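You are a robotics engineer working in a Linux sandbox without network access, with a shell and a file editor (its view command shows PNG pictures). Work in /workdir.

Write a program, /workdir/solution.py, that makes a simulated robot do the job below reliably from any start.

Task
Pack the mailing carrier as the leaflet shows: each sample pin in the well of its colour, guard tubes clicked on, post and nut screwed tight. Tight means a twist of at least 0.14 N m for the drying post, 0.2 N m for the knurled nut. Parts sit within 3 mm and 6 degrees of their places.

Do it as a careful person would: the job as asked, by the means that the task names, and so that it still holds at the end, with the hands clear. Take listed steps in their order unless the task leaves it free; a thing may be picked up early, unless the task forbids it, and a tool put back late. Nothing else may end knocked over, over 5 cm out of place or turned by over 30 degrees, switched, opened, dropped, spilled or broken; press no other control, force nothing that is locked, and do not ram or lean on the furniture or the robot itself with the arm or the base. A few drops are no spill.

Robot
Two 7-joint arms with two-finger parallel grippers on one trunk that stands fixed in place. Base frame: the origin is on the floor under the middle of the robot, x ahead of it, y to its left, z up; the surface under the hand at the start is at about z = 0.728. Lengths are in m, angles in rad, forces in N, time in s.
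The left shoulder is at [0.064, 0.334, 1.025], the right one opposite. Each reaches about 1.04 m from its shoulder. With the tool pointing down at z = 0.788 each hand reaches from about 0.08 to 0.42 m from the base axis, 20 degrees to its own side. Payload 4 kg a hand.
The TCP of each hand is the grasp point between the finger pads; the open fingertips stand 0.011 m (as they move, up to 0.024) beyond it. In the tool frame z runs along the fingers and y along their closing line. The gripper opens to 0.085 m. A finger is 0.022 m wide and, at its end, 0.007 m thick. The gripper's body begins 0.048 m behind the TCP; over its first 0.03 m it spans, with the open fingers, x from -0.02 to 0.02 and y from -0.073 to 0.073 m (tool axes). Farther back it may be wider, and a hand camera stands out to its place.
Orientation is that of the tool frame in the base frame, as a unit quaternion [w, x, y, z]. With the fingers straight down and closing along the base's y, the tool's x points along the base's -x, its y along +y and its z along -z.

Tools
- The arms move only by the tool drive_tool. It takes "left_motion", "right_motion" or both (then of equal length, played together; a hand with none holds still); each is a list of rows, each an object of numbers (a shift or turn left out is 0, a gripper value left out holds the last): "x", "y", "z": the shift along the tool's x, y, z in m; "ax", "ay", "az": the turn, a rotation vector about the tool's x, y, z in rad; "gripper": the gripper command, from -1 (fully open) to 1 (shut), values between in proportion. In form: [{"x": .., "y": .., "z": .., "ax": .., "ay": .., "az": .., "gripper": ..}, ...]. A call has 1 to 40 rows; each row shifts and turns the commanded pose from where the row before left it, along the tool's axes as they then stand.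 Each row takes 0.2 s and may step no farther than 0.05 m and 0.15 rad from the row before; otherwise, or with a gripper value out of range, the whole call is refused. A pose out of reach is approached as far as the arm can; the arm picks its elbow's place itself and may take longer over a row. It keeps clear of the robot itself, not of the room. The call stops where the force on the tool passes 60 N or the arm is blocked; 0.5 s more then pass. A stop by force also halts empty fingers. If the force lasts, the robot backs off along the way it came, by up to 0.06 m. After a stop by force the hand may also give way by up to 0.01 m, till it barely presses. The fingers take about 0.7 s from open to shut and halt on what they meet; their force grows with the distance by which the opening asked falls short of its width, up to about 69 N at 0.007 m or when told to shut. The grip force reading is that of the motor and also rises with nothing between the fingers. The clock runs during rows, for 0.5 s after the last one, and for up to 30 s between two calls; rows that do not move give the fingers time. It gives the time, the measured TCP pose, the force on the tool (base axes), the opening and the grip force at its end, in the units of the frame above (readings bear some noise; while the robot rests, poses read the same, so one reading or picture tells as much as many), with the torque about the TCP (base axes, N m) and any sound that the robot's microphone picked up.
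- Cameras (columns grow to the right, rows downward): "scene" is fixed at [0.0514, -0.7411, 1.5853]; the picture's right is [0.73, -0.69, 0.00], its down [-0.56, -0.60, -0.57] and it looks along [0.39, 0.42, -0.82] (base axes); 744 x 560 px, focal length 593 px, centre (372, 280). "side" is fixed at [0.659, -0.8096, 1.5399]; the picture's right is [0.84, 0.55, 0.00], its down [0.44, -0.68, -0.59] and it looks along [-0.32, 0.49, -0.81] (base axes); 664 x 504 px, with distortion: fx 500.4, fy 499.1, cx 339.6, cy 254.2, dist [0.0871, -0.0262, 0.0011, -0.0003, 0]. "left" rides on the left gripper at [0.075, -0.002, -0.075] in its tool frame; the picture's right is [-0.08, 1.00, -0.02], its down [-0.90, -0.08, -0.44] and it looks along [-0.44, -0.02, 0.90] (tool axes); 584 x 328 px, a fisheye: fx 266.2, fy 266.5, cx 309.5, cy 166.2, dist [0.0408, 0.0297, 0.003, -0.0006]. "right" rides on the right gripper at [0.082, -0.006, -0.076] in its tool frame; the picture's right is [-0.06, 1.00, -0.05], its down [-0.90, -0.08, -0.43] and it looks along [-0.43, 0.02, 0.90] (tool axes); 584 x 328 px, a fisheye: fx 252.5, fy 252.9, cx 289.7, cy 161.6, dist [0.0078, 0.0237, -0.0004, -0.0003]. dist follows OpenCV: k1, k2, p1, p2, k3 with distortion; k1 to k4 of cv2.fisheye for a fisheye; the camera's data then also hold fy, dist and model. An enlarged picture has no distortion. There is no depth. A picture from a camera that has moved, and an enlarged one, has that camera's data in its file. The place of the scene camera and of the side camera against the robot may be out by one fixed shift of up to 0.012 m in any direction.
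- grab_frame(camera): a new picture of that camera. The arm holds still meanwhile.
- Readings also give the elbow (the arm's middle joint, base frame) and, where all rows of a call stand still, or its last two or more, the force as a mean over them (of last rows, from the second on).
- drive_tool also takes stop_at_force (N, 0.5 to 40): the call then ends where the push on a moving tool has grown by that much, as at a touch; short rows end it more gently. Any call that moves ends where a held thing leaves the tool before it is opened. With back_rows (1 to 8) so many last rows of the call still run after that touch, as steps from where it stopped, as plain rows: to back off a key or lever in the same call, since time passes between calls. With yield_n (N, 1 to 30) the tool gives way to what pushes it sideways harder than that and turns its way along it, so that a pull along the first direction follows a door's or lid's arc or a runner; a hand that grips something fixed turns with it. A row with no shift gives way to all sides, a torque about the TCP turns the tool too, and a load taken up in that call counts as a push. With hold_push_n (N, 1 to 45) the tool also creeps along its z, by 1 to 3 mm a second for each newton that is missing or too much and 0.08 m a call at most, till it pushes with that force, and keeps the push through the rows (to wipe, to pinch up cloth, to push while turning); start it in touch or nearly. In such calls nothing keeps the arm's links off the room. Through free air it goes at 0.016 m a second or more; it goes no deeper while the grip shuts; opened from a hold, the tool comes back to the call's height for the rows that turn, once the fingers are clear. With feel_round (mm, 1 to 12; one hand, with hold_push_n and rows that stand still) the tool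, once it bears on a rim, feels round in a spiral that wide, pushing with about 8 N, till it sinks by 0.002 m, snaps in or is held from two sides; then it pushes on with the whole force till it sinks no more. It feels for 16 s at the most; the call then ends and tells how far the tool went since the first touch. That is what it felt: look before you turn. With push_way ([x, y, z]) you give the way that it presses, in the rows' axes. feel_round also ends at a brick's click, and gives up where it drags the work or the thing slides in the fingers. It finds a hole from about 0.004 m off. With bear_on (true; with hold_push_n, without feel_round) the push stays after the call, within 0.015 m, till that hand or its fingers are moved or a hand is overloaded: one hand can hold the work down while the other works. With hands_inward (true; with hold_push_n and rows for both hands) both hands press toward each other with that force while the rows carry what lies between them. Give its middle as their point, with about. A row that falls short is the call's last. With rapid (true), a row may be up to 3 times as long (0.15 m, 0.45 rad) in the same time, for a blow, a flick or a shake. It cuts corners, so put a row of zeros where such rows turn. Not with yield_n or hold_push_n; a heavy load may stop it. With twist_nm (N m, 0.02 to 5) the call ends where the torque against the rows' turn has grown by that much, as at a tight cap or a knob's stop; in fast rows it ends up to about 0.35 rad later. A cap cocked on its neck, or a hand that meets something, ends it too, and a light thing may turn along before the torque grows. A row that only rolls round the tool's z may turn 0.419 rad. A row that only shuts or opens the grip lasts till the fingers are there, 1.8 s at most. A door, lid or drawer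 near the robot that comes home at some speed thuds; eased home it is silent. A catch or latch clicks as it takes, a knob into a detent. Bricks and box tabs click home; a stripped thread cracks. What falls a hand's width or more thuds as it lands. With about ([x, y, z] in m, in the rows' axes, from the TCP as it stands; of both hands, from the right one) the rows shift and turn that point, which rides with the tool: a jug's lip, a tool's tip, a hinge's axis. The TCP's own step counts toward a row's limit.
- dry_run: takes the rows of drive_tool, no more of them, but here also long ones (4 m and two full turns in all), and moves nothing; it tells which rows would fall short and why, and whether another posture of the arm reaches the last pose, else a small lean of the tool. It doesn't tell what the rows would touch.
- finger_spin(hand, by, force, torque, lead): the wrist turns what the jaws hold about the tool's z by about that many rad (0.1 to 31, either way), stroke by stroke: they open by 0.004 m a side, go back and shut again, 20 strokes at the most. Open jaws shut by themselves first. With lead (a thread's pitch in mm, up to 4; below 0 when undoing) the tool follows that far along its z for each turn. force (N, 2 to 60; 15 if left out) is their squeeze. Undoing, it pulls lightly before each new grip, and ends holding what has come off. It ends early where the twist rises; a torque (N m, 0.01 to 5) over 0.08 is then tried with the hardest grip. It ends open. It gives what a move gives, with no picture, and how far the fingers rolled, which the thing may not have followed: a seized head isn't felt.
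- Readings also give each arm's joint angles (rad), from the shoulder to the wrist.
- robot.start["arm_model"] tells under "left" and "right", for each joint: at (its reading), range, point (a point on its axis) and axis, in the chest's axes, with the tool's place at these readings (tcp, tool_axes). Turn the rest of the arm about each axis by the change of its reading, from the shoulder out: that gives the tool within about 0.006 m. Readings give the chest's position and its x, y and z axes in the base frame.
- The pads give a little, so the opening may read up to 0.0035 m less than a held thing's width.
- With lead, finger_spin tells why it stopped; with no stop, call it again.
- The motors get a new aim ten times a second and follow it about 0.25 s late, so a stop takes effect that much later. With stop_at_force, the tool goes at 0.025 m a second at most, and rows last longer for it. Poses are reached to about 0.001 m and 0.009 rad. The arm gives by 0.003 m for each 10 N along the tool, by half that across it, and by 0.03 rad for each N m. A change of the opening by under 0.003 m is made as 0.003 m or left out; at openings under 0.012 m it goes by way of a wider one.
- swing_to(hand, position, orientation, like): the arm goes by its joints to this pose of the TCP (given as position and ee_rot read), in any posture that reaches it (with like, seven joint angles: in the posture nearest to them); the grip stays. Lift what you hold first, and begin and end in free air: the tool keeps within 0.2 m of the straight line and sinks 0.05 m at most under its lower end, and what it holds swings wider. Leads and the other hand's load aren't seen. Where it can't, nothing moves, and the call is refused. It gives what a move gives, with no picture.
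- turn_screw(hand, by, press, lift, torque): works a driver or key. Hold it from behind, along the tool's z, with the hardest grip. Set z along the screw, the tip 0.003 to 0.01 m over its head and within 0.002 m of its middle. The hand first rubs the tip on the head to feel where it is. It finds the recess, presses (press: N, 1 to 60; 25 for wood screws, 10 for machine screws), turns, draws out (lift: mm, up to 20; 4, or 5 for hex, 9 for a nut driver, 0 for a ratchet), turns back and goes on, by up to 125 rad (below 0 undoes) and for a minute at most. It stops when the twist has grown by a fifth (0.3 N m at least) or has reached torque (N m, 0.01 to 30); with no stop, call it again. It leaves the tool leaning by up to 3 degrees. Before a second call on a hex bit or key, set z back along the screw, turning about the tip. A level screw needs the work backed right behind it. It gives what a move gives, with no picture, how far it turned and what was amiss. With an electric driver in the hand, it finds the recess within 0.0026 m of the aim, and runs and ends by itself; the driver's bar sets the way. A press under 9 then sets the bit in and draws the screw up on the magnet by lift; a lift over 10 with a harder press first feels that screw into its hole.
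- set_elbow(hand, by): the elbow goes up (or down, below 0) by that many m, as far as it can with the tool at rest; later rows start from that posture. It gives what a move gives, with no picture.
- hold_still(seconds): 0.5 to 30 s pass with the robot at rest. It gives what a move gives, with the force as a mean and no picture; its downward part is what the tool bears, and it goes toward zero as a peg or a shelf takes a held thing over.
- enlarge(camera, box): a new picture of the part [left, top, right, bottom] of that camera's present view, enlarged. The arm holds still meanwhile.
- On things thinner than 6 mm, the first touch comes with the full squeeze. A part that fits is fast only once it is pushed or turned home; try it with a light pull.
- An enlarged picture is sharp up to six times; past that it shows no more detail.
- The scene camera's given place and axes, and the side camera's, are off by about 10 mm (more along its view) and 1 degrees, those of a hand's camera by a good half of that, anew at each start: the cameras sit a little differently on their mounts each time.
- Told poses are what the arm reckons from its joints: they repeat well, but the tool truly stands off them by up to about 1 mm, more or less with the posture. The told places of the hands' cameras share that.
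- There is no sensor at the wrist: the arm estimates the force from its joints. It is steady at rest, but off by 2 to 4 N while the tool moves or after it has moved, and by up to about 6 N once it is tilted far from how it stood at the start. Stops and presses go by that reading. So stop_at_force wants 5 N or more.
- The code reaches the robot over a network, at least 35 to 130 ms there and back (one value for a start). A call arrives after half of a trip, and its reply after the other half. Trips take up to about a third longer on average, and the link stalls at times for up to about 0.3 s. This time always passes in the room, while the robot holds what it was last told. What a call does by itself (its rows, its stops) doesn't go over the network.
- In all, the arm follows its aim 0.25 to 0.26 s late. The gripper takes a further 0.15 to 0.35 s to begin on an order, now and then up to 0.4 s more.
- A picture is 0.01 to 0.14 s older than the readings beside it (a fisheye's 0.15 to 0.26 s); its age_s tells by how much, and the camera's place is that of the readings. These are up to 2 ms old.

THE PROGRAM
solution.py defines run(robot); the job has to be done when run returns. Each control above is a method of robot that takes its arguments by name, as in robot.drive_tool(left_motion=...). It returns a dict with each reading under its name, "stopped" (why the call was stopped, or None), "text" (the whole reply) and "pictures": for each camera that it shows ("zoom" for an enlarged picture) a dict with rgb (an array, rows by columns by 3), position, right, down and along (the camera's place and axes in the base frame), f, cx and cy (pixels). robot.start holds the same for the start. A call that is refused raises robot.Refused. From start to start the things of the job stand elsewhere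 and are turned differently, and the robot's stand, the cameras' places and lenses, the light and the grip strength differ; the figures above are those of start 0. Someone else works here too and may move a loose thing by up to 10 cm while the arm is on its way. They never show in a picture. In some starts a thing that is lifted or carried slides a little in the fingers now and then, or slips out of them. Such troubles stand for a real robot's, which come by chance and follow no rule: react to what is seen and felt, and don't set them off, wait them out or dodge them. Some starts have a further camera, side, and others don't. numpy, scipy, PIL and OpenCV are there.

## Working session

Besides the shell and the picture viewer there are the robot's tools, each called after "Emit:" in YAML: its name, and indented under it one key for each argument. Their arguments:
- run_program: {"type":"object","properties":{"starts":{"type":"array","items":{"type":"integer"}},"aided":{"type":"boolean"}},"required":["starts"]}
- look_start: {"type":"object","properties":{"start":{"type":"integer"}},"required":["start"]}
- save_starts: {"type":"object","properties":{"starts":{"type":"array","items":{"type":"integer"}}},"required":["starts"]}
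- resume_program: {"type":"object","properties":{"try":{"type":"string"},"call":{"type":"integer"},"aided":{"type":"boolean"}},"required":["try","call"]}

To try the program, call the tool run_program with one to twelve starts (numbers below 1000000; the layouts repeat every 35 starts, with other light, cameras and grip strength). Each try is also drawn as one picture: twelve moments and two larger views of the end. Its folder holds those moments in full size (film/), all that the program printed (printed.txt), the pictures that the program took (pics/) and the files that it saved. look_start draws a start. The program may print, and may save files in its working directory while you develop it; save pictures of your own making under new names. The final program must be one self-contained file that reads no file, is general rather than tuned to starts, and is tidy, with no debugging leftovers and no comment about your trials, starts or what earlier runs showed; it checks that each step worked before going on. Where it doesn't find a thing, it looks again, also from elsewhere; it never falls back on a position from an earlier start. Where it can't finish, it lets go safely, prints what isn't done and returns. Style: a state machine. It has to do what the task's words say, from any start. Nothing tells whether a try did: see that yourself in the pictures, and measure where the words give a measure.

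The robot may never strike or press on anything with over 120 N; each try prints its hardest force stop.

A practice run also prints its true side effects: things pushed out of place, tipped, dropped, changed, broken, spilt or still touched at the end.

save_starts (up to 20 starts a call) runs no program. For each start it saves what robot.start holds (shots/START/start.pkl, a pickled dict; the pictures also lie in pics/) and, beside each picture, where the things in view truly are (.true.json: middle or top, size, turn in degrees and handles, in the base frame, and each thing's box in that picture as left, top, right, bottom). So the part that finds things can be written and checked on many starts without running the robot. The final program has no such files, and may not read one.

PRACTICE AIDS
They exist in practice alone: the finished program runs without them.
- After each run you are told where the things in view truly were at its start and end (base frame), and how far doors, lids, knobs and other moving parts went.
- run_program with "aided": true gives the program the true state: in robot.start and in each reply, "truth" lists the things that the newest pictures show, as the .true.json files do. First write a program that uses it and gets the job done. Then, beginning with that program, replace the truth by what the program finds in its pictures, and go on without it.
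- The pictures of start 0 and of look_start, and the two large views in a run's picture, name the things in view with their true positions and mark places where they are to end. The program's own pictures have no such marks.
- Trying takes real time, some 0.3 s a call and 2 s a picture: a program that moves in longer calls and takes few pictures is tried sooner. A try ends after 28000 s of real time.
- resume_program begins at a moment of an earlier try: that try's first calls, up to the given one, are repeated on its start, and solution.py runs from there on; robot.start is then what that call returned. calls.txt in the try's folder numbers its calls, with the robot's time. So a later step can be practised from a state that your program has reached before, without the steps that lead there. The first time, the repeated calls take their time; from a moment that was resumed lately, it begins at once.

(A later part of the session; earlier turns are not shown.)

Emit:
run_program:
  starts: [28,122,34,67,105,115,117,62,66,102,104,114]

```text
start 28: the program ran to its end; ended at 2897 s after 1677 calls; force stops 0; side effects: none; picture: runs/031_start28/film.png
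truly, at the start (base frame, m): carrier base middle [0.619, -0.045, 0.756], turned -83.0 degrees; red sample pin middle [0.464, -0.102, 0.763], turned 32.0 degrees; yellow sample pin middle [0.663, 0.134, 0.763], turned 174.0 degrees; green sample pin middle [0.382, 0.176, 0.763], turned 130.0 degrees; blue sample pin middle [0.353, 0.035, 0.763], turned -174.0 degrees; orange sample pin middle [0.518, 0.208, 0.763], turned 161.0 degrees; purple sample pin middle [0.358, 0.102, 0.763], turned -73.0 degrees; carrier cover middle [0.587, -0.306, 0.788], turned -93.0 degrees; sealing washer middle [0.553, -0.173, 0.744], turned 105.0 degrees; guard tube middle [0.63, -0.179, 0.751], turned -129.0 degrees; guard tube middle [0.386, -0.184, 0.761], turned 123.0 degrees; guard tube middle [0.576, -0.204, 0.751], turned -134.0 degrees; guard tube middle [0.43, 0.0, 0.751], turned 114.0 degrees; guard tube middle [0.394, -0.071, 0.751], turned 174.0 degrees; guard tube middle [0.482, -0.163, 0.751], turned 44.0 degrees; drying post middle [0.615, 0.123, 0.812], turned 169.0 degrees
truly, at the end (base frame, m): carrier base middle [0.614, -0.056, 0.756], turned -117.0 degrees; red sample pin middle [0.588, -0.017, 0.784], turned -2.0 degrees; yellow sample pin middle [0.567, -0.058, 0.784], turned 0.0 degrees; green sample pin middle [0.592, -0.098, 0.784], turned -24.0 degrees; blue sample pin middle [0.639, -0.095, 0.784], turned -169.0 degrees; orange sample pin middle [0.66, -0.054, 0.784], turned 162.0 degrees; purple sample pin middle [0.635, -0.014, 0.784], turned -101.0 degrees; carrier cover middle [0.614, -0.056, 0.804], turned -86.0 degrees; sealing washer middle [0.614, -0.055, 0.856], turned -9.0 degrees; guard tube middle [0.635, -0.014, 0.799], turned 67.0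 degrees; guard tube middle [0.592, -0.098, 0.799], turned 58.0 degrees; guard tube middle [0.588, -0.017, 0.799], turned 57.0 degrees; guard tube middle [0.639, -0.095, 0.799], turned 160.0 degrees; guard tube middle [0.66, -0.054, 0.799], turned 64.0 degrees; guard tube middle [0.567, -0.058, 0.799], turned -111.0 degrees; drying post middle [0.614, -0.056, 0.817], turned -139.0 degrees
carry: [540] stopped in row 4 (right hand): the held thing left the tool; the commanded pose is now the measured one
the carrier is packed
sim 2896.7 calls 1677 real 7413 {'drive_tool': 3287, 'hold_still': 608, 'enlarge': 1483, 'set_elbow': 20, 'swing_to': 7} cpu 943

start 122: the simulator could not run this start; take another

start 34: the program ran to its end; ended at 3297 s after 1874 calls; force stops 0; side effects: none; picture: runs/031_start34/film.png
truly, at the start (base frame, m): carrier base middle [0.709, -0.008, 0.738], turned -81.0 degrees; red sample pin middle [0.383, -0.002, 0.744], turned 46.0 degrees; yellow sample pin middle [0.42, 0.141, 0.744], turned 112.0 degrees; green sample pin middle [0.345, 0.065, 0.744], turned -157.0 degrees; blue sample pin middle [0.6, -0.085, 0.744], turned 85.0 degrees; orange sample pin middle [0.528, -0.215, 0.744], turned 154.0 degrees; purple sample pin middle [0.479, -0.041, 0.744], turned -136.0 degrees; carrier cover middle [0.857, -0.182, 0.769], turned -56.0 degrees; sealing washer middle [0.551, -0.09, 0.726], turned -124.0 degrees; guard tube middle [0.697, -0.251, 0.742], turned -95.0 degrees; guard tube middle [0.618, -0.193, 0.742], turned 111.0 degrees; guard tube middle [0.783, -0.282, 0.738], turned 65.0 degrees; guard tube middle [0.706, -0.178, 0.738], turned 57.0 degrees; guard tube middle [0.498,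 -0.106, 0.733], turned 3.0 degrees; guard tube middle [0.675, -0.392, 0.733], turned -122.0 degrees; drying post middle [0.602, 0.193, 0.791], turned 134.0 degrees
truly, at the end (base frame, m): carrier base middle [0.707, -0.059, 0.738], turned -105.0 degrees; red sample pin middle [0.675, -0.026, 0.765], turned 104.0 degrees; yellow sample pin middle [0.663, -0.07, 0.765], turned 149.0 degrees; green sample pin middle [0.695, -0.102, 0.765], turned 100.0 degrees; blue sample pin middle [0.739, -0.09, 0.765], turned 62.0 degrees; orange sample pin middle [0.75, -0.047, 0.765], turned 171.0 degrees; purple sample pin middle [0.718, -0.015, 0.765], turned 163.0 degrees; carrier cover middle [0.707, -0.059, 0.784], turned -29.0 degrees; sealing washer middle [0.707, -0.058, 0.835], turned -97.0 degrees; guard tube middle [0.718, -0.015, 0.779], turned -140.0 degrees; guard tube middle [0.75, -0.047, 0.779], turned -111.0 degrees; guard tube middle [0.675, -0.026, 0.779], turned 106.0 degrees; guard tube middle [0.663, -0.07, 0.779], turned -138.0 degrees; guard tube middle [0.739, -0.09, 0.779], turned 160.0 degrees; guard tube middle [0.695, -0.102, 0.779], turned -128.0 degrees; drying post middle [0.707, -0.059, 0.796], turned 23.0 degrees
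carry: [1064] stopped in row 4 (right hand): the held thing left the tool; the commanded pose is now the measured one
carry: [1082] stopped in row 4 (right hand): the held thing left the tool; the commanded pose is now the measured one
approach: [1184] the nut is not where it was
the carrier is packed
sim 3297.4 calls 1874 real 7492 {'drive_tool': 3564, 'hold_still': 597, 'enlarge': 1206, 'set_elbow': 16} cpu 1049

start 67: the program ran to its end; ended at 2672 s after 1473 calls; force stops 0; side effects: none; picture: runs/031_start67/film.png
truly, at the start (base frame, m): carrier base middle [0.444, -0.326, 0.749], turned -95.0 degrees; red sample pin middle [0.603, -0.144, 0.755], turned 116.0 degrees; yellow sample pin middle [0.259, -0.37, 0.755], turned -25.0 degrees; green sample pin middle [0.352, -0.238, 0.755], turned 24.0 degrees; blue sample pin middle [0.57, -0.429, 0.755], turned -85.0 degrees; orange sample pin middle [0.273, -0.161, 0.755], turned -27.0 degrees; purple sample pin middle [0.344, -0.029, 0.755], turned -140.0 degrees; carrier cover middle [0.502, -0.523, 0.78], turned -79.0 degrees; sealing washer middle [0.602, -0.203, 0.737], turned -104.0 degrees; guard tube middle [0.578, -0.343, 0.744], turned 134.0 degrees; guard tube middle [0.461, -0.627, 0.744], turned 38.0 degrees; guard tube middle [0.306, -0.317, 0.744], turned 82.0 degrees; guard tube middle [0.354, -0.659, 0.744], turned 58.0 degrees; guard tube middle [0.296, -0.507, 0.754], turned 60.0 degrees; guard tube middle [0.388, -0.595, 0.744], turned 87.0 degrees; drying post middle [0.502, -0.156, 0.804], turned -91.0 degrees
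truly, at the end (base frame, m): carrier base middle [0.45, -0.329, 0.749], turned -107.0 degrees; red sample pin middle [0.418, -0.295, 0.777], turned -137.0 degrees; yellow sample pin middle [0.405, -0.339, 0.777], turned -78.0 degrees; green sample pin middle [0.437, -0.373, 0.777], turned -70.0 degrees; blue sample pin middle [0.482, -0.362, 0.777], turned -137.0 degrees; orange sample pin middle [0.494, -0.318, 0.777], turned -1.0 degrees; purple sample pin middle [0.463, -0.285, 0.777], turned 149.0 degrees; carrier cover middle [0.45, -0.33, 0.796], turned -61.0 degrees; sealing washer middle [0.449, -0.329, 0.848], turned -65.0 degrees; guard tube middle [0.418, -0.295, 0.791], turned 148.0 degrees; guard tube middle [0.437, -0.373, 0.791], turned 55.0 degrees; guard tube middle [0.494, -0.318, 0.791], turned 68.0 degrees; guard tube middle [0.482, -0.362, 0.791], turned -61.0 degrees; guard tube middle [0.463, -0.285, 0.791], turned 90.0 degrees; guard tube middle [0.405, -0.339, 0.791], turned -4.0 degrees; drying post middle [0.45, -0.329, 0.809], turned -131.0 degrees
take: [440] the fingers met something
take: [455] the fingers met something
take: [470] the fingers met something
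approach: [661] the arm did not get to its goal
the carrier is packed
sim 2671.5 calls 1473 real 5399 {'drive_tool': 2543, 'set_elbow': 32, 'hold_still': 388, 'enlarge': 660, 'swing_to': 2} cpu 739

start 105: the program ran to its end; ended at 2434 s after 1463 calls; force stops 0; side effects: none; picture: runs/031_start105/film.png
truly, at the start (base frame, m): carrier base middle [0.508, -0.239, 0.744], turned 107.0 degrees; red sample pin middle [0.277, -0.045, 0.75], turned -95.0 degrees; yellow sample pin middle [0.29, -0.21, 0.75], turned 69.0 degrees; green sample pin middle [0.35, -0.288, 0.75], turned 89.0 degrees; blue sample pin middle [0.311, 0.006, 0.75], turned 91.0 degrees; orange sample pin middle [0.303, -0.282, 0.75], turned -94.0 degrees; purple sample pin middle [0.406, 0.02, 0.75], turned -94.0 degrees; carrier cover middle [0.574, -0.406, 0.775], turned -75.0 degrees; sealing washer middle [0.274, -0.461, 0.732], turned 46.0 degrees; guard tube middle [0.316, -0.524, 0.739], turned 103.0 degrees; guard tube middle [0.544, -0.571, 0.739], turned -30.0 degrees; guard tube middle [0.521, -0.639, 0.739], turned -58.0 degrees; guard tube middle [0.36, -0.197, 0.739], turned 161.0 degrees; guard tube middle [0.299, -0.413, 0.739], turned 99.0 degrees; guard tube middle [0.375, -0.454, 0.749], turned 158.0 degrees; drying post middle [0.504, -0.069, 0.798], turned -54.0 degrees
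truly, at the end (base frame, m): carrier base middle [0.51, -0.239, 0.744], turned 105.0 degrees; red sample pin middle [0.554, -0.25, 0.771], turned -30.0 degrees; yellow sample pin middle [0.542, -0.207, 0.771], turned -53.0 degrees; green sample pin middle [0.498, -0.196, 0.771], turned 107.0 degrees; blue sample pin middle [0.467, -0.228, 0.771], turned 69.0 degrees; orange sample pin middle [0.478, -0.272, 0.771], turned -15.0 degrees; purple sample pin middle [0.522, -0.283, 0.771], turned 133.0 degrees; carrier cover middle [0.51, -0.24, 0.79], turned -56.0 degrees; sealing washer middle [0.51, -0.24, 0.841], turned 105.0 degrees; guard tube middle [0.542, -0.207, 0.785], turned -179.0 degrees; guard tube middle [0.554, -0.25, 0.785], turned -92.0 degrees; guard tube middle [0.498, -0.196, 0.785], turned 67.0 degrees; guard tube middle [0.522, -0.283, 0.785], turned 102.0 degrees; guard tube middle [0.467, -0.228, 0.785], turned 72.0 degrees; guard tube middle [0.478, -0.272, 0.785], turned 122.0 degrees; drying post middle [0.51, -0.239, 0.803], turned -33.0 degrees
the carrier is packed
sim 2433.9 calls 1463 real 5066 {'drive_tool': 2572, 'hold_still': 421, 'enlarge': 671, 'set_elbow': 20} cpu 502

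start 115: the program ran to its end; ended at 2417 s after 1485 calls; force stops 0; side effects: none; picture: runs/031_start115/film.png
truly, at the start (base frame, m): carrier base middle [0.492, -0.029, 0.745], turned -65.0 degrees; red sample pin middle [0.452, 0.274, 0.751], turned 2.0 degrees; yellow sample pin middle [0.27, 0.183, 0.751], turned -29.0 degrees; green sample pin middle [0.345, 0.047, 0.751], turned -56.0 degrees; blue sample pin middle [0.474, 0.143, 0.757], turned 69.0 degrees; orange sample pin middle [0.521, 0.257, 0.751], turned 116.0 degrees; purple sample pin middle [0.591, 0.234, 0.751], turned 74.0 degrees; carrier cover middle [0.557, -0.271, 0.775], turned -6.0 degrees; sealing washer middle [0.249, 0.085, 0.733], turned 104.0 degrees; guard tube middle [0.296, -0.246, 0.751], turned 157.0 degrees; guard tube middle [0.266, -0.1, 0.74], turned -40.0 degrees; guard tube middle [0.403, -0.157, 0.751], turned -13.0 degrees; guard tube middle [0.288, 0.069, 0.74], turned -165.0 degrees; guard tube middle [0.34, -0.002, 0.74], turned 88.0 degrees; guard tube middle [0.229, -0.33, 0.74], turned -161.0 degrees; drying post middle [0.538, 0.152, 0.798], turned 174.0 degrees
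truly, at the end (base frame, m): carrier base middle [0.503, -0.025, 0.745], turned -83.0 degrees; red sample pin middle [0.462, -0.008, 0.772], turned 163.0 degrees; yellow sample pin middle [0.467, -0.052, 0.772], turned -167.0 degrees; green sample pin middle [0.509, -0.07, 0.772], turned -136.0 degrees; blue sample pin middle [0.544, -0.043, 0.772], turned 50.0 degrees; orange sample pin middle [0.539, 0.002, 0.772], turned 115.0 degrees; purple sample pin middle [0.497, 0.019, 0.772], turned -4.0 degrees; carrier cover middle [0.503, -0.026, 0.79], turned 33.0 degrees; sealing washer middle [0.503, -0.026, 0.841], turned 144.0 degrees; guard tube middle [0.509, -0.07, 0.786], turned -162.0 degrees; guard tube middle [0.539, 0.002, 0.786], turned 121.0 degrees; guard tube middle [0.462, -0.008, 0.786], turned -99.0 degrees; guard tube middle [0.544, -0.043, 0.786], turned -144.0 degrees; guard tube middle [0.467, -0.052, 0.786], turned -149.0 degrees; guard tube middle [0.497, 0.019, 0.786], turned 174.0 degrees; drying post middle [0.503, -0.025, 0.803], turned -5.0 degrees
carry: [266] stopped in row 6 (left hand): the held thing left the tool; the commanded pose is now the measured one
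carry: [383] stopped in row 14 (right hand): the held thing left the tool; the commanded pose is now the measured one
approach: [407] the pin is not where it was
the carrier is packed
sim 2416.7 calls 1485 real 4920 {'drive_tool': 2503, 'hold_still': 444, 'enlarge': 671, 'set_elbow': 39} cpu 474

start 117: the program ran to its end; ended at 2417 s after 1423 calls; force stops 0; side effects: none; picture: runs/031_start117/film.png
truly, at the start (base frame, m): carrier base middle [0.567, -0.066, 0.754], turned -4.0 degrees; red sample pin middle [0.431, 0.222, 0.76], turned 66.0 degrees; yellow sample pin middle [0.69, 0.139, 0.76], turned -51.0 degrees; green sample pin middle [0.431, -0.016, 0.76], turned 66.0 degrees; blue sample pin middle [0.387, -0.025, 0.76], turned -11.0 degrees; orange sample pin middle [0.365, 0.144, 0.76], turned -1.0 degrees; purple sample pin middle [0.581, -0.172, 0.76], turned 12.0 degrees; carrier cover middle [0.575, -0.289, 0.784], turned -95.0 degrees; sealing washer middle [0.604, 0.22, 0.742], turned -134.0 degrees; guard tube middle [0.371, -0.074, 0.749], turned -15.0 degrees; guard tube middle [0.443, -0.372, 0.759], turned 134.0 degrees; guard tube middle [0.669, -0.303, 0.749], turned -110.0 degrees; guard tube middle [0.337, -0.168, 0.749], turned -101.0 degrees; guard tube middle [0.399, -0.171, 0.759], turned 148.0 degrees; guard tube middle [0.46, -0.112, 0.749], turned -112.0 degrees; drying post middle [0.625, 0.148, 0.807], turned -113.0 degrees
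truly, at the end (base frame, m): carrier base middle [0.573, -0.066, 0.754], turned -8.0 degrees; red sample pin middle [0.546, -0.101, 0.781], turned -97.0 degrees; yellow sample pin middle [0.59, -0.107, 0.781], turned -116.0 degrees; green sample pin middle [0.618, -0.072, 0.781], turned 81.0 degrees; blue sample pin middle [0.601, -0.031, 0.781], turned 5.0 degrees; orange sample pin middle [0.557, -0.025, 0.781], turned -25.0 degrees; purple sample pin middle [0.529, -0.06, 0.781], turned -51.0 degrees; carrier cover middle [0.574, -0.065, 0.799], turned -77.0 degrees; sealing washer middle [0.574, -0.065, 0.85], turned -97.0 degrees; guard tube middle [0.601, -0.031, 0.795], turned -159.0 degrees; guard tube middle [0.546, -0.101, 0.795], turned -143.0 degrees; guard tube middle [0.529, -0.06, 0.795], turned -153.0 degrees; guard tube middle [0.557, -0.025, 0.795], turned -147.0 degrees; guard tube middle [0.59, -0.107, 0.795], turned 119.0 degrees; guard tube middle [0.618, -0.072, 0.795], turned -134.0 degrees; drying post middle [0.573, -0.066, 0.812], turned -25.0 degrees
the carrier is packed
sim 2417.5 calls 1423 real 5730 {'drive_tool': 2636, 'set_elbow': 11, 'hold_still': 432, 'enlarge': 908} cpu 725

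start 62: the program ran to its end; ended at 2438 s after 1474 calls; force stops 0; side effects: none; picture: runs/031_start62/film.png
truly, at the start (base frame, m): carrier base middle [0.554, 0.013, 0.744], turned 88.0 degrees; red sample pin middle [0.427, -0.034, 0.751], turned 62.0 degrees; yellow sample pin middle [0.628, 0.285, 0.751], turned -171.0 degrees; green sample pin middle [0.377, 0.107, 0.751], turned -166.0 degrees; blue sample pin middle [0.385, 0.156, 0.751], turned 59.0 degrees; orange sample pin middle [0.669, 0.108, 0.751], turned 161.0 degrees; purple sample pin middle [0.496, 0.29, 0.751], turned 100.0 degrees; carrier cover middle [0.65, -0.219, 0.776], turned -150.0 degrees; sealing washer middle [0.681, -0.039, 0.732], turned 166.0 degrees; guard tube middle [0.532, -0.284, 0.749], turned -43.0 degrees; guard tube middle [0.423, -0.289, 0.739], turned 106.0 degrees; guard tube middle [0.503, -0.22, 0.749], turned -77.0 degrees; guard tube middle [0.42, 0.038, 0.739], turned -107.0 degrees; guard tube middle [0.448, -0.117, 0.749], turned 25.0 degrees; guard tube middle [0.668, 0.008, 0.739], turned -29.0 degrees; drying post middle [0.673, 0.198, 0.799], turned -102.0 degrees
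truly, at the end (base frame, m): carrier base middle [0.559, 0.009, 0.744], turned 74.0 degrees; red sample pin middle [0.592, -0.024, 0.772], turned 28.0 degrees; yellow sample pin middle [0.604, 0.02, 0.772], turned -165.0 degrees; green sample pin middle [0.572, 0.054, 0.772], turned 101.0 degrees; blue sample pin middle [0.527, 0.042, 0.772], turned -74.0 degrees; orange sample pin middle [0.515, -0.002, 0.772], turned -174.0 degrees; purple sample pin middle [0.547, -0.035, 0.772], turned 105.0 degrees; carrier cover middle [0.559, 0.009, 0.791], turned -134.0 degrees; sealing washer middle [0.559, 0.009, 0.843], turned -99.0 degrees; guard tube middle [0.515, -0.002, 0.786], turned 47.0 degrees; guard tube middle [0.572, 0.054, 0.786], turned -147.0 degrees; guard tube middle [0.527, 0.042, 0.786], turned -87.0 degrees; guard tube middle [0.604, 0.02, 0.786], turned 119.0 degrees; guard tube middle [0.592, -0.024, 0.786], turned -40.0 degrees; guard tube middle [0.547, -0.035, 0.786], turned -104.0 degrees; drying post middle [0.559, 0.009, 0.804], turned 131.0 degrees
the carrier is packed
sim 2437.7 calls 1474 real 5919 {'drive_tool': 2939, 'hold_still': 524, 'enlarge': 1020, 'set_elbow': 28} cpu 587

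start 66: the program ran to its end; ended at 3584 s after 1652 calls; force stops 0; side effects: none; picture: runs/031_start66/film.png
truly, at the start (base frame, m): carrier base middle [0.438, -0.093, 0.741], turned -76.0 degrees; red sample pin middle [0.577, -0.052, 0.747], turned -29.0 degrees; yellow sample pin middle [0.62, 0.092, 0.747], turned 46.0 degrees; green sample pin middle [0.448, 0.197, 0.747], turned 15.0 degrees; blue sample pin middle [0.272, 0.137, 0.747], turned -45.0 degrees; orange sample pin middle [0.597, 0.016, 0.747], turned 81.0 degrees; purple sample pin middle [0.34, -0.108, 0.747], turned 77.0 degrees; carrier cover middle [0.511, -0.291, 0.772], turned -88.0 degrees; sealing washer middle [0.32, -0.026, 0.729], turned -86.0 degrees; guard tube middle [0.262, -0.208, 0.736], turned -9.0 degrees; guard tube middle [0.33, -0.161, 0.736], turned 91.0 degrees; guard tube middle [0.38, -0.265, 0.746], turned -150.0 degrees; guard tube middle [0.338, -0.054, 0.736], turned -53.0 degrees; guard tube middle [0.509, -0.397, 0.736], turned -134.0 degrees; guard tube middle [0.356, -0.395, 0.746], turned -123.0 degrees; drying post middle [0.541, 0.127, 0.795], turned -179.0 degrees
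truly, at the end (base frame, m): carrier base middle [0.44, -0.093, 0.741], turned -77.0 degrees; red sample pin middle [0.397, -0.08, 0.768], turned -9.0 degrees; yellow sample pin middle [0.407, -0.125, 0.768], turned -35.0 degrees; green sample pin middle [0.451, -0.138, 0.768], turned -65.0 degrees; blue sample pin middle [0.485, -0.107, 0.768], turned 14.0 degrees; orange sample pin middle [0.475, -0.062, 0.768], turned -20.0 degrees; purple sample pin middle [0.431, -0.048, 0.768], turned 57.0 degrees; carrier cover middle [0.44, -0.094, 0.787], turned -69.0 degrees; sealing washer middle [0.44, -0.094, 0.839], turned 172.0 degrees; guard tube middle [0.407, -0.125, 0.783], turned 91.0 degrees; guard tube middle [0.485, -0.107, 0.783], turned -149.0 degrees; guard tube middle [0.475, -0.062, 0.783], turned -85.0 degrees; guard tube middle [0.451, -0.138, 0.783], turned 104.0 degrees; guard tube middle [0.397, -0.08, 0.783], turned -4.0 degrees; guard tube middle [0.431, -0.048, 0.783], turned -154.0 degrees; drying post middle [0.44, -0.093, 0.8], turned 70.0 degrees
take: [441] the tube has shifted
approach: [573] the tube is not where it was
the carrier is packed
sim 3584.3 calls 1652 real 7307 {'drive_tool': 2925, 'hold_still': 485, 'enlarge': 1128, 'set_elbow': 28} cpu 1479

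start 102: the program ran to its end; ended at 2468 s after 1494 calls; force stops 0; side effects: none; picture: runs/031_start102/film.png
truly, at the start (base frame, m): carrier base middle [0.444, -0.326, 0.749], turned -95.0 degrees; red sample pin middle [0.603, -0.144, 0.755], turned 116.0 degrees; yellow sample pin middle [0.259, -0.37, 0.755], turned -25.0 degrees; green sample pin middle [0.352, -0.238, 0.755], turned 24.0 degrees; blue sample pin middle [0.57, -0.429, 0.755], turned -85.0 degrees; orange sample pin middle [0.273, -0.161, 0.755], turned -27.0 degrees; purple sample pin middle [0.344, -0.029, 0.755], turned -140.0 degrees; carrier cover middle [0.502, -0.523, 0.78], turned -79.0 degrees; sealing washer middle [0.602, -0.203, 0.737], turned -104.0 degrees; guard tube middle [0.578, -0.343, 0.744], turned 134.0 degrees; guard tube middle [0.461, -0.627, 0.744], turned 38.0 degrees; guard tube middle [0.306, -0.317, 0.744], turned 82.0 degrees; guard tube middle [0.354, -0.659, 0.744], turned 57.0 degrees; guard tube middle [0.296, -0.507, 0.754], turned 60.0 degrees; guard tube middle [0.388, -0.595, 0.744], turned 87.0 degrees; drying post middle [0.502, -0.156, 0.804], turned -91.0 degrees
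truly, at the end (base frame, m): carrier base middle [0.446, -0.328, 0.749], turned -98.0 degrees; red sample pin middle [0.41, -0.3, 0.777], turned 152.0 degrees; yellow sample pin middle [0.404, -0.346, 0.777], turned -67.0 degrees; green sample pin middle [0.44, -0.374, 0.777], turned -60.0 degrees; blue sample pin middle [0.482, -0.357, 0.777], turned -128.0 degrees; orange sample pin middle [0.489, -0.311, 0.777], turned -10.0 degrees; purple sample pin middle [0.452, -0.282, 0.777], turned 159.0 degrees; carrier cover middle [0.446, -0.329, 0.796], turned -41.0 degrees; sealing washer middle [0.446, -0.329, 0.848], turned -45.0 degrees; guard tube middle [0.452, -0.282, 0.791], turned 95.0 degrees; guard tube middle [0.41, -0.3, 0.791], turned 160.0 degrees; guard tube middle [0.482, -0.357, 0.791], turned -81.0 degrees; guard tube middle [0.489, -0.311, 0.791], turned 85.0 degrees; guard tube middle [0.404, -0.346, 0.791], turned 139.0 degrees; guard tube middle [0.44, -0.374, 0.791], turned 22.0 degrees; drying post middle [0.446, -0.328, 0.809], turned -121.0 degrees
the carrier is packed
sim 2467.7 calls 1494 real 5443 {'drive_tool': 2831, 'hold_still': 450, 'enlarge': 737, 'set_elbow': 36} cpu 522

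start 104: the program ran to its end; ended at 2331 s after 1356 calls; force stops 0; side effects: none; picture: runs/031_start104/film.png
truly, at the start (base frame, m): carrier base middle [0.709, -0.008, 0.738], turned -81.0 degrees; red sample pin middle [0.383, -0.002, 0.744], turned 46.0 degrees; yellow sample pin middle [0.42, 0.141, 0.744], turned 112.0 degrees; green sample pin middle [0.345, 0.065, 0.744], turned -157.0 degrees; blue sample pin middle [0.6, -0.085, 0.744], turned 85.0 degrees; orange sample pin middle [0.528, -0.215, 0.744], turned 154.0 degrees; purple sample pin middle [0.479, -0.041, 0.744], turned -136.0 degrees; carrier cover middle [0.857, -0.182, 0.769], turned -56.0 degrees; sealing washer middle [0.551, -0.09, 0.726], turned -124.0 degrees; guard tube middle [0.697, -0.251, 0.742], turned -135.0 degrees; guard tube middle [0.618, -0.193, 0.742], turned 125.0 degrees; guard tube middle [0.79, -0.23, 0.733], turned -110.0 degrees; guard tube middle [0.705, -0.179, 0.738], turned 57.0 degrees; guard tube middle [0.498, -0.106, 0.733], turned 3.0 degrees; guard tube middle [0.676, -0.385, 0.733], turned -120.0 degrees; drying post middle [0.602, 0.193, 0.791], turned 134.0 degrees
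truly, at the end (base frame, m): carrier base middle [0.71, -0.008, 0.738], turned -82.0 degrees; red sample pin middle [0.668, 0.009, 0.765], turned -14.0 degrees; yellow sample pin middle [0.674, -0.035, 0.765], turned 111.0 degrees; green sample pin middle [0.716, -0.052, 0.765], turned 102.0 degrees; blue sample pin middle [0.751, -0.024, 0.765], turned 104.0 degrees; orange sample pin middle [0.745, 0.02, 0.765], turned -167.0 degrees; purple sample pin middle [0.704, 0.037, 0.765], turned -176.0 degrees; carrier cover middle [0.71, -0.008, 0.784], turned -37.0 degrees; sealing washer middle [0.71, -0.008, 0.835], turned 176.0 degrees; guard tube middle [0.716, -0.052, 0.779], turned -124.0 degrees; guard tube middle [0.751, -0.024, 0.779], turned -110.0 degrees; guard tube middle [0.668, 0.009, 0.779], turned -84.0 degrees; guard tube middle [0.704, 0.037, 0.779], turned -87.0 degrees; guard tube middle [0.745, 0.02, 0.779], turned 103.0 degrees; guard tube middle [0.674, -0.035, 0.779], turned 131.0 degrees; drying post middle [0.71, -0.008, 0.796], turned 45.0 degrees
take: [772] the tube has shifted
the carrier is packed
sim 2330.7 calls 1356 real 4918 {'drive_tool': 2285, 'set_elbow': 19, 'hold_still': 342, 'enlarge': 715} cpu 605

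start 114: the program ran to its end; ended at 2139 s after 1324 calls; force stops 0; side effects: none; picture: runs/031_start114/film.png
truly, at the start (base frame, m): carrier base middle [0.634, 0.207, 0.742], turned 58.0 degrees; red sample pin middle [0.38, 0.098, 0.749], turned -19.0 degrees; yellow sample pin middle [0.751, 0.15, 0.749], turned 114.0 degrees; green sample pin middle [0.315, 0.16, 0.749], turned 90.0 degrees; blue sample pin middle [0.346, 0.318, 0.749], turned 60.0 degrees; orange sample pin middle [0.57, 0.398, 0.749], turned 140.0 degrees; purple sample pin middle [0.535, 0.137, 0.749], turned 154.0 degrees; carrier cover middle [0.804, 0.017, 0.775], turned 39.0 degrees; sealing washer middle [0.422, 0.065, 0.729], turned 67.0 degrees; guard tube middle [0.52, 0.037, 0.737], turned 61.0 degrees; guard tube middle [0.506, 0.186, 0.737], turned -89.0 degrees; guard tube middle [0.588, -0.015, 0.746], turned 3.0 degrees; guard tube middle [0.691, 0.109, 0.737], turned 85.0 degrees; guard tube middle [0.748, -0.256, 0.737], turned 142.0 degrees; guard tube middle [0.616, -0.201, 0.737], turned 12.0 degrees; drying post middle [0.492, 0.313, 0.799], turned 80.0 degrees
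truly, at the end (base frame, m): carrier base middle [0.656, 0.194, 0.742], turned 39.0 degrees; red sample pin middle [0.663, 0.148, 0.771], turned 61.0 degrees; yellow sample pin middle [0.7, 0.178, 0.771], turned 115.0 degrees; green sample pin middle [0.692, 0.225, 0.771], turned 11.0 degrees; blue sample pin middle [0.648, 0.242, 0.771], turned 141.0 degrees; orange sample pin middle [0.611, 0.211, 0.771], turned 100.0 degrees; purple sample pin middle [0.619, 0.165, 0.771], turned 157.0 degrees; carrier cover middle [0.656, 0.195, 0.79], turned 55.0 degrees; sealing washer middle [0.656, 0.195, 0.844], turned 82.0 degrees; guard tube middle [0.663, 0.148, 0.786], turned -116.0 degrees; guard tube middle [0.619, 0.165, 0.786], turned -165.0 degrees; guard tube middle [0.7, 0.178, 0.786], turned 143.0 degrees; guard tube middle [0.648, 0.242, 0.786], turned -114.0 degrees; guard tube middle [0.611, 0.211, 0.786], turned 86.0 degrees; guard tube middle [0.692, 0.225, 0.786], turned -103.0 degrees; drying post middle [0.656, 0.194, 0.804], turned -81.0 degrees
the carrier is packed
sim 2139.2 calls 1324 real 4559 {'drive_tool': 2350, 'set_elbow': 20, 'hold_still': 378, 'enlarge': 511} cpu 455
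```

```bash
cd /workdir && ls && wc -l src/*.py && ls -d 031* 2>/dev/null; ls runs 2>/dev/null | tail -15; cat twist.sh
```

```text
astray.py
build.sh
circ.py
dev.py
edit.py
exp.py
exp_drops.py
exp_wiggle.py
falltest.py
hooks.py
lib0.py
log.py
meas.py
mkscenes.py
montage.py
offline.py
pics
plantest.py
refine.py
runs
scanstat.py
scantest.py
scr.py
shots
showfits.py
showraw.py
solution.py
src
start0
tmp
truth.py
tubedata.py
tubedata2.py
twist.sh
   147 src/10_head.py
   159 src/20_shapes.py
   157 src/30_vision.py
   173 src/40_search.py
    70 src/45_stereo.py
   242 src/50_arm.py
   204 src/60_cell.py
    42 src/70_calib.py
   224 src/75_survey.py
   333 src/80_plan.py
   541 src/90_machine.py
  2292 total
030_start67
030_start68
030_start69
031_start102
031_start104
031_start105
031_start114
031_start115
031_start117
031_start122
031_start28
031_start34
031_start62
031_start66
031_start67
#!/bin/bash
for r in "$@"; do echo "== $r"; grep -E "# (twist|idle|fitted (post|nut))" runs/$r/spy.txt | sed -E 's/.*idle.*\] /IDLE /; s/.*fitted (post|nut) \[ *\S+ +\S+ +(\S+) *\].*\] (\S+) .*/\1:\2@\3/; s/.*twist (\S+) dragged (\S+) slid (\S+) push (\S+)/T\1(d\2,p\4)/' | tr '\n' ' ' | sed -E 's/post://g;s/nut:/n/g;s/\(d0\.[0-4][0-9]*,p14\)//g;s/(@-?[0-9]+)\.[0-9]+/\1/g'; echo; done
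```

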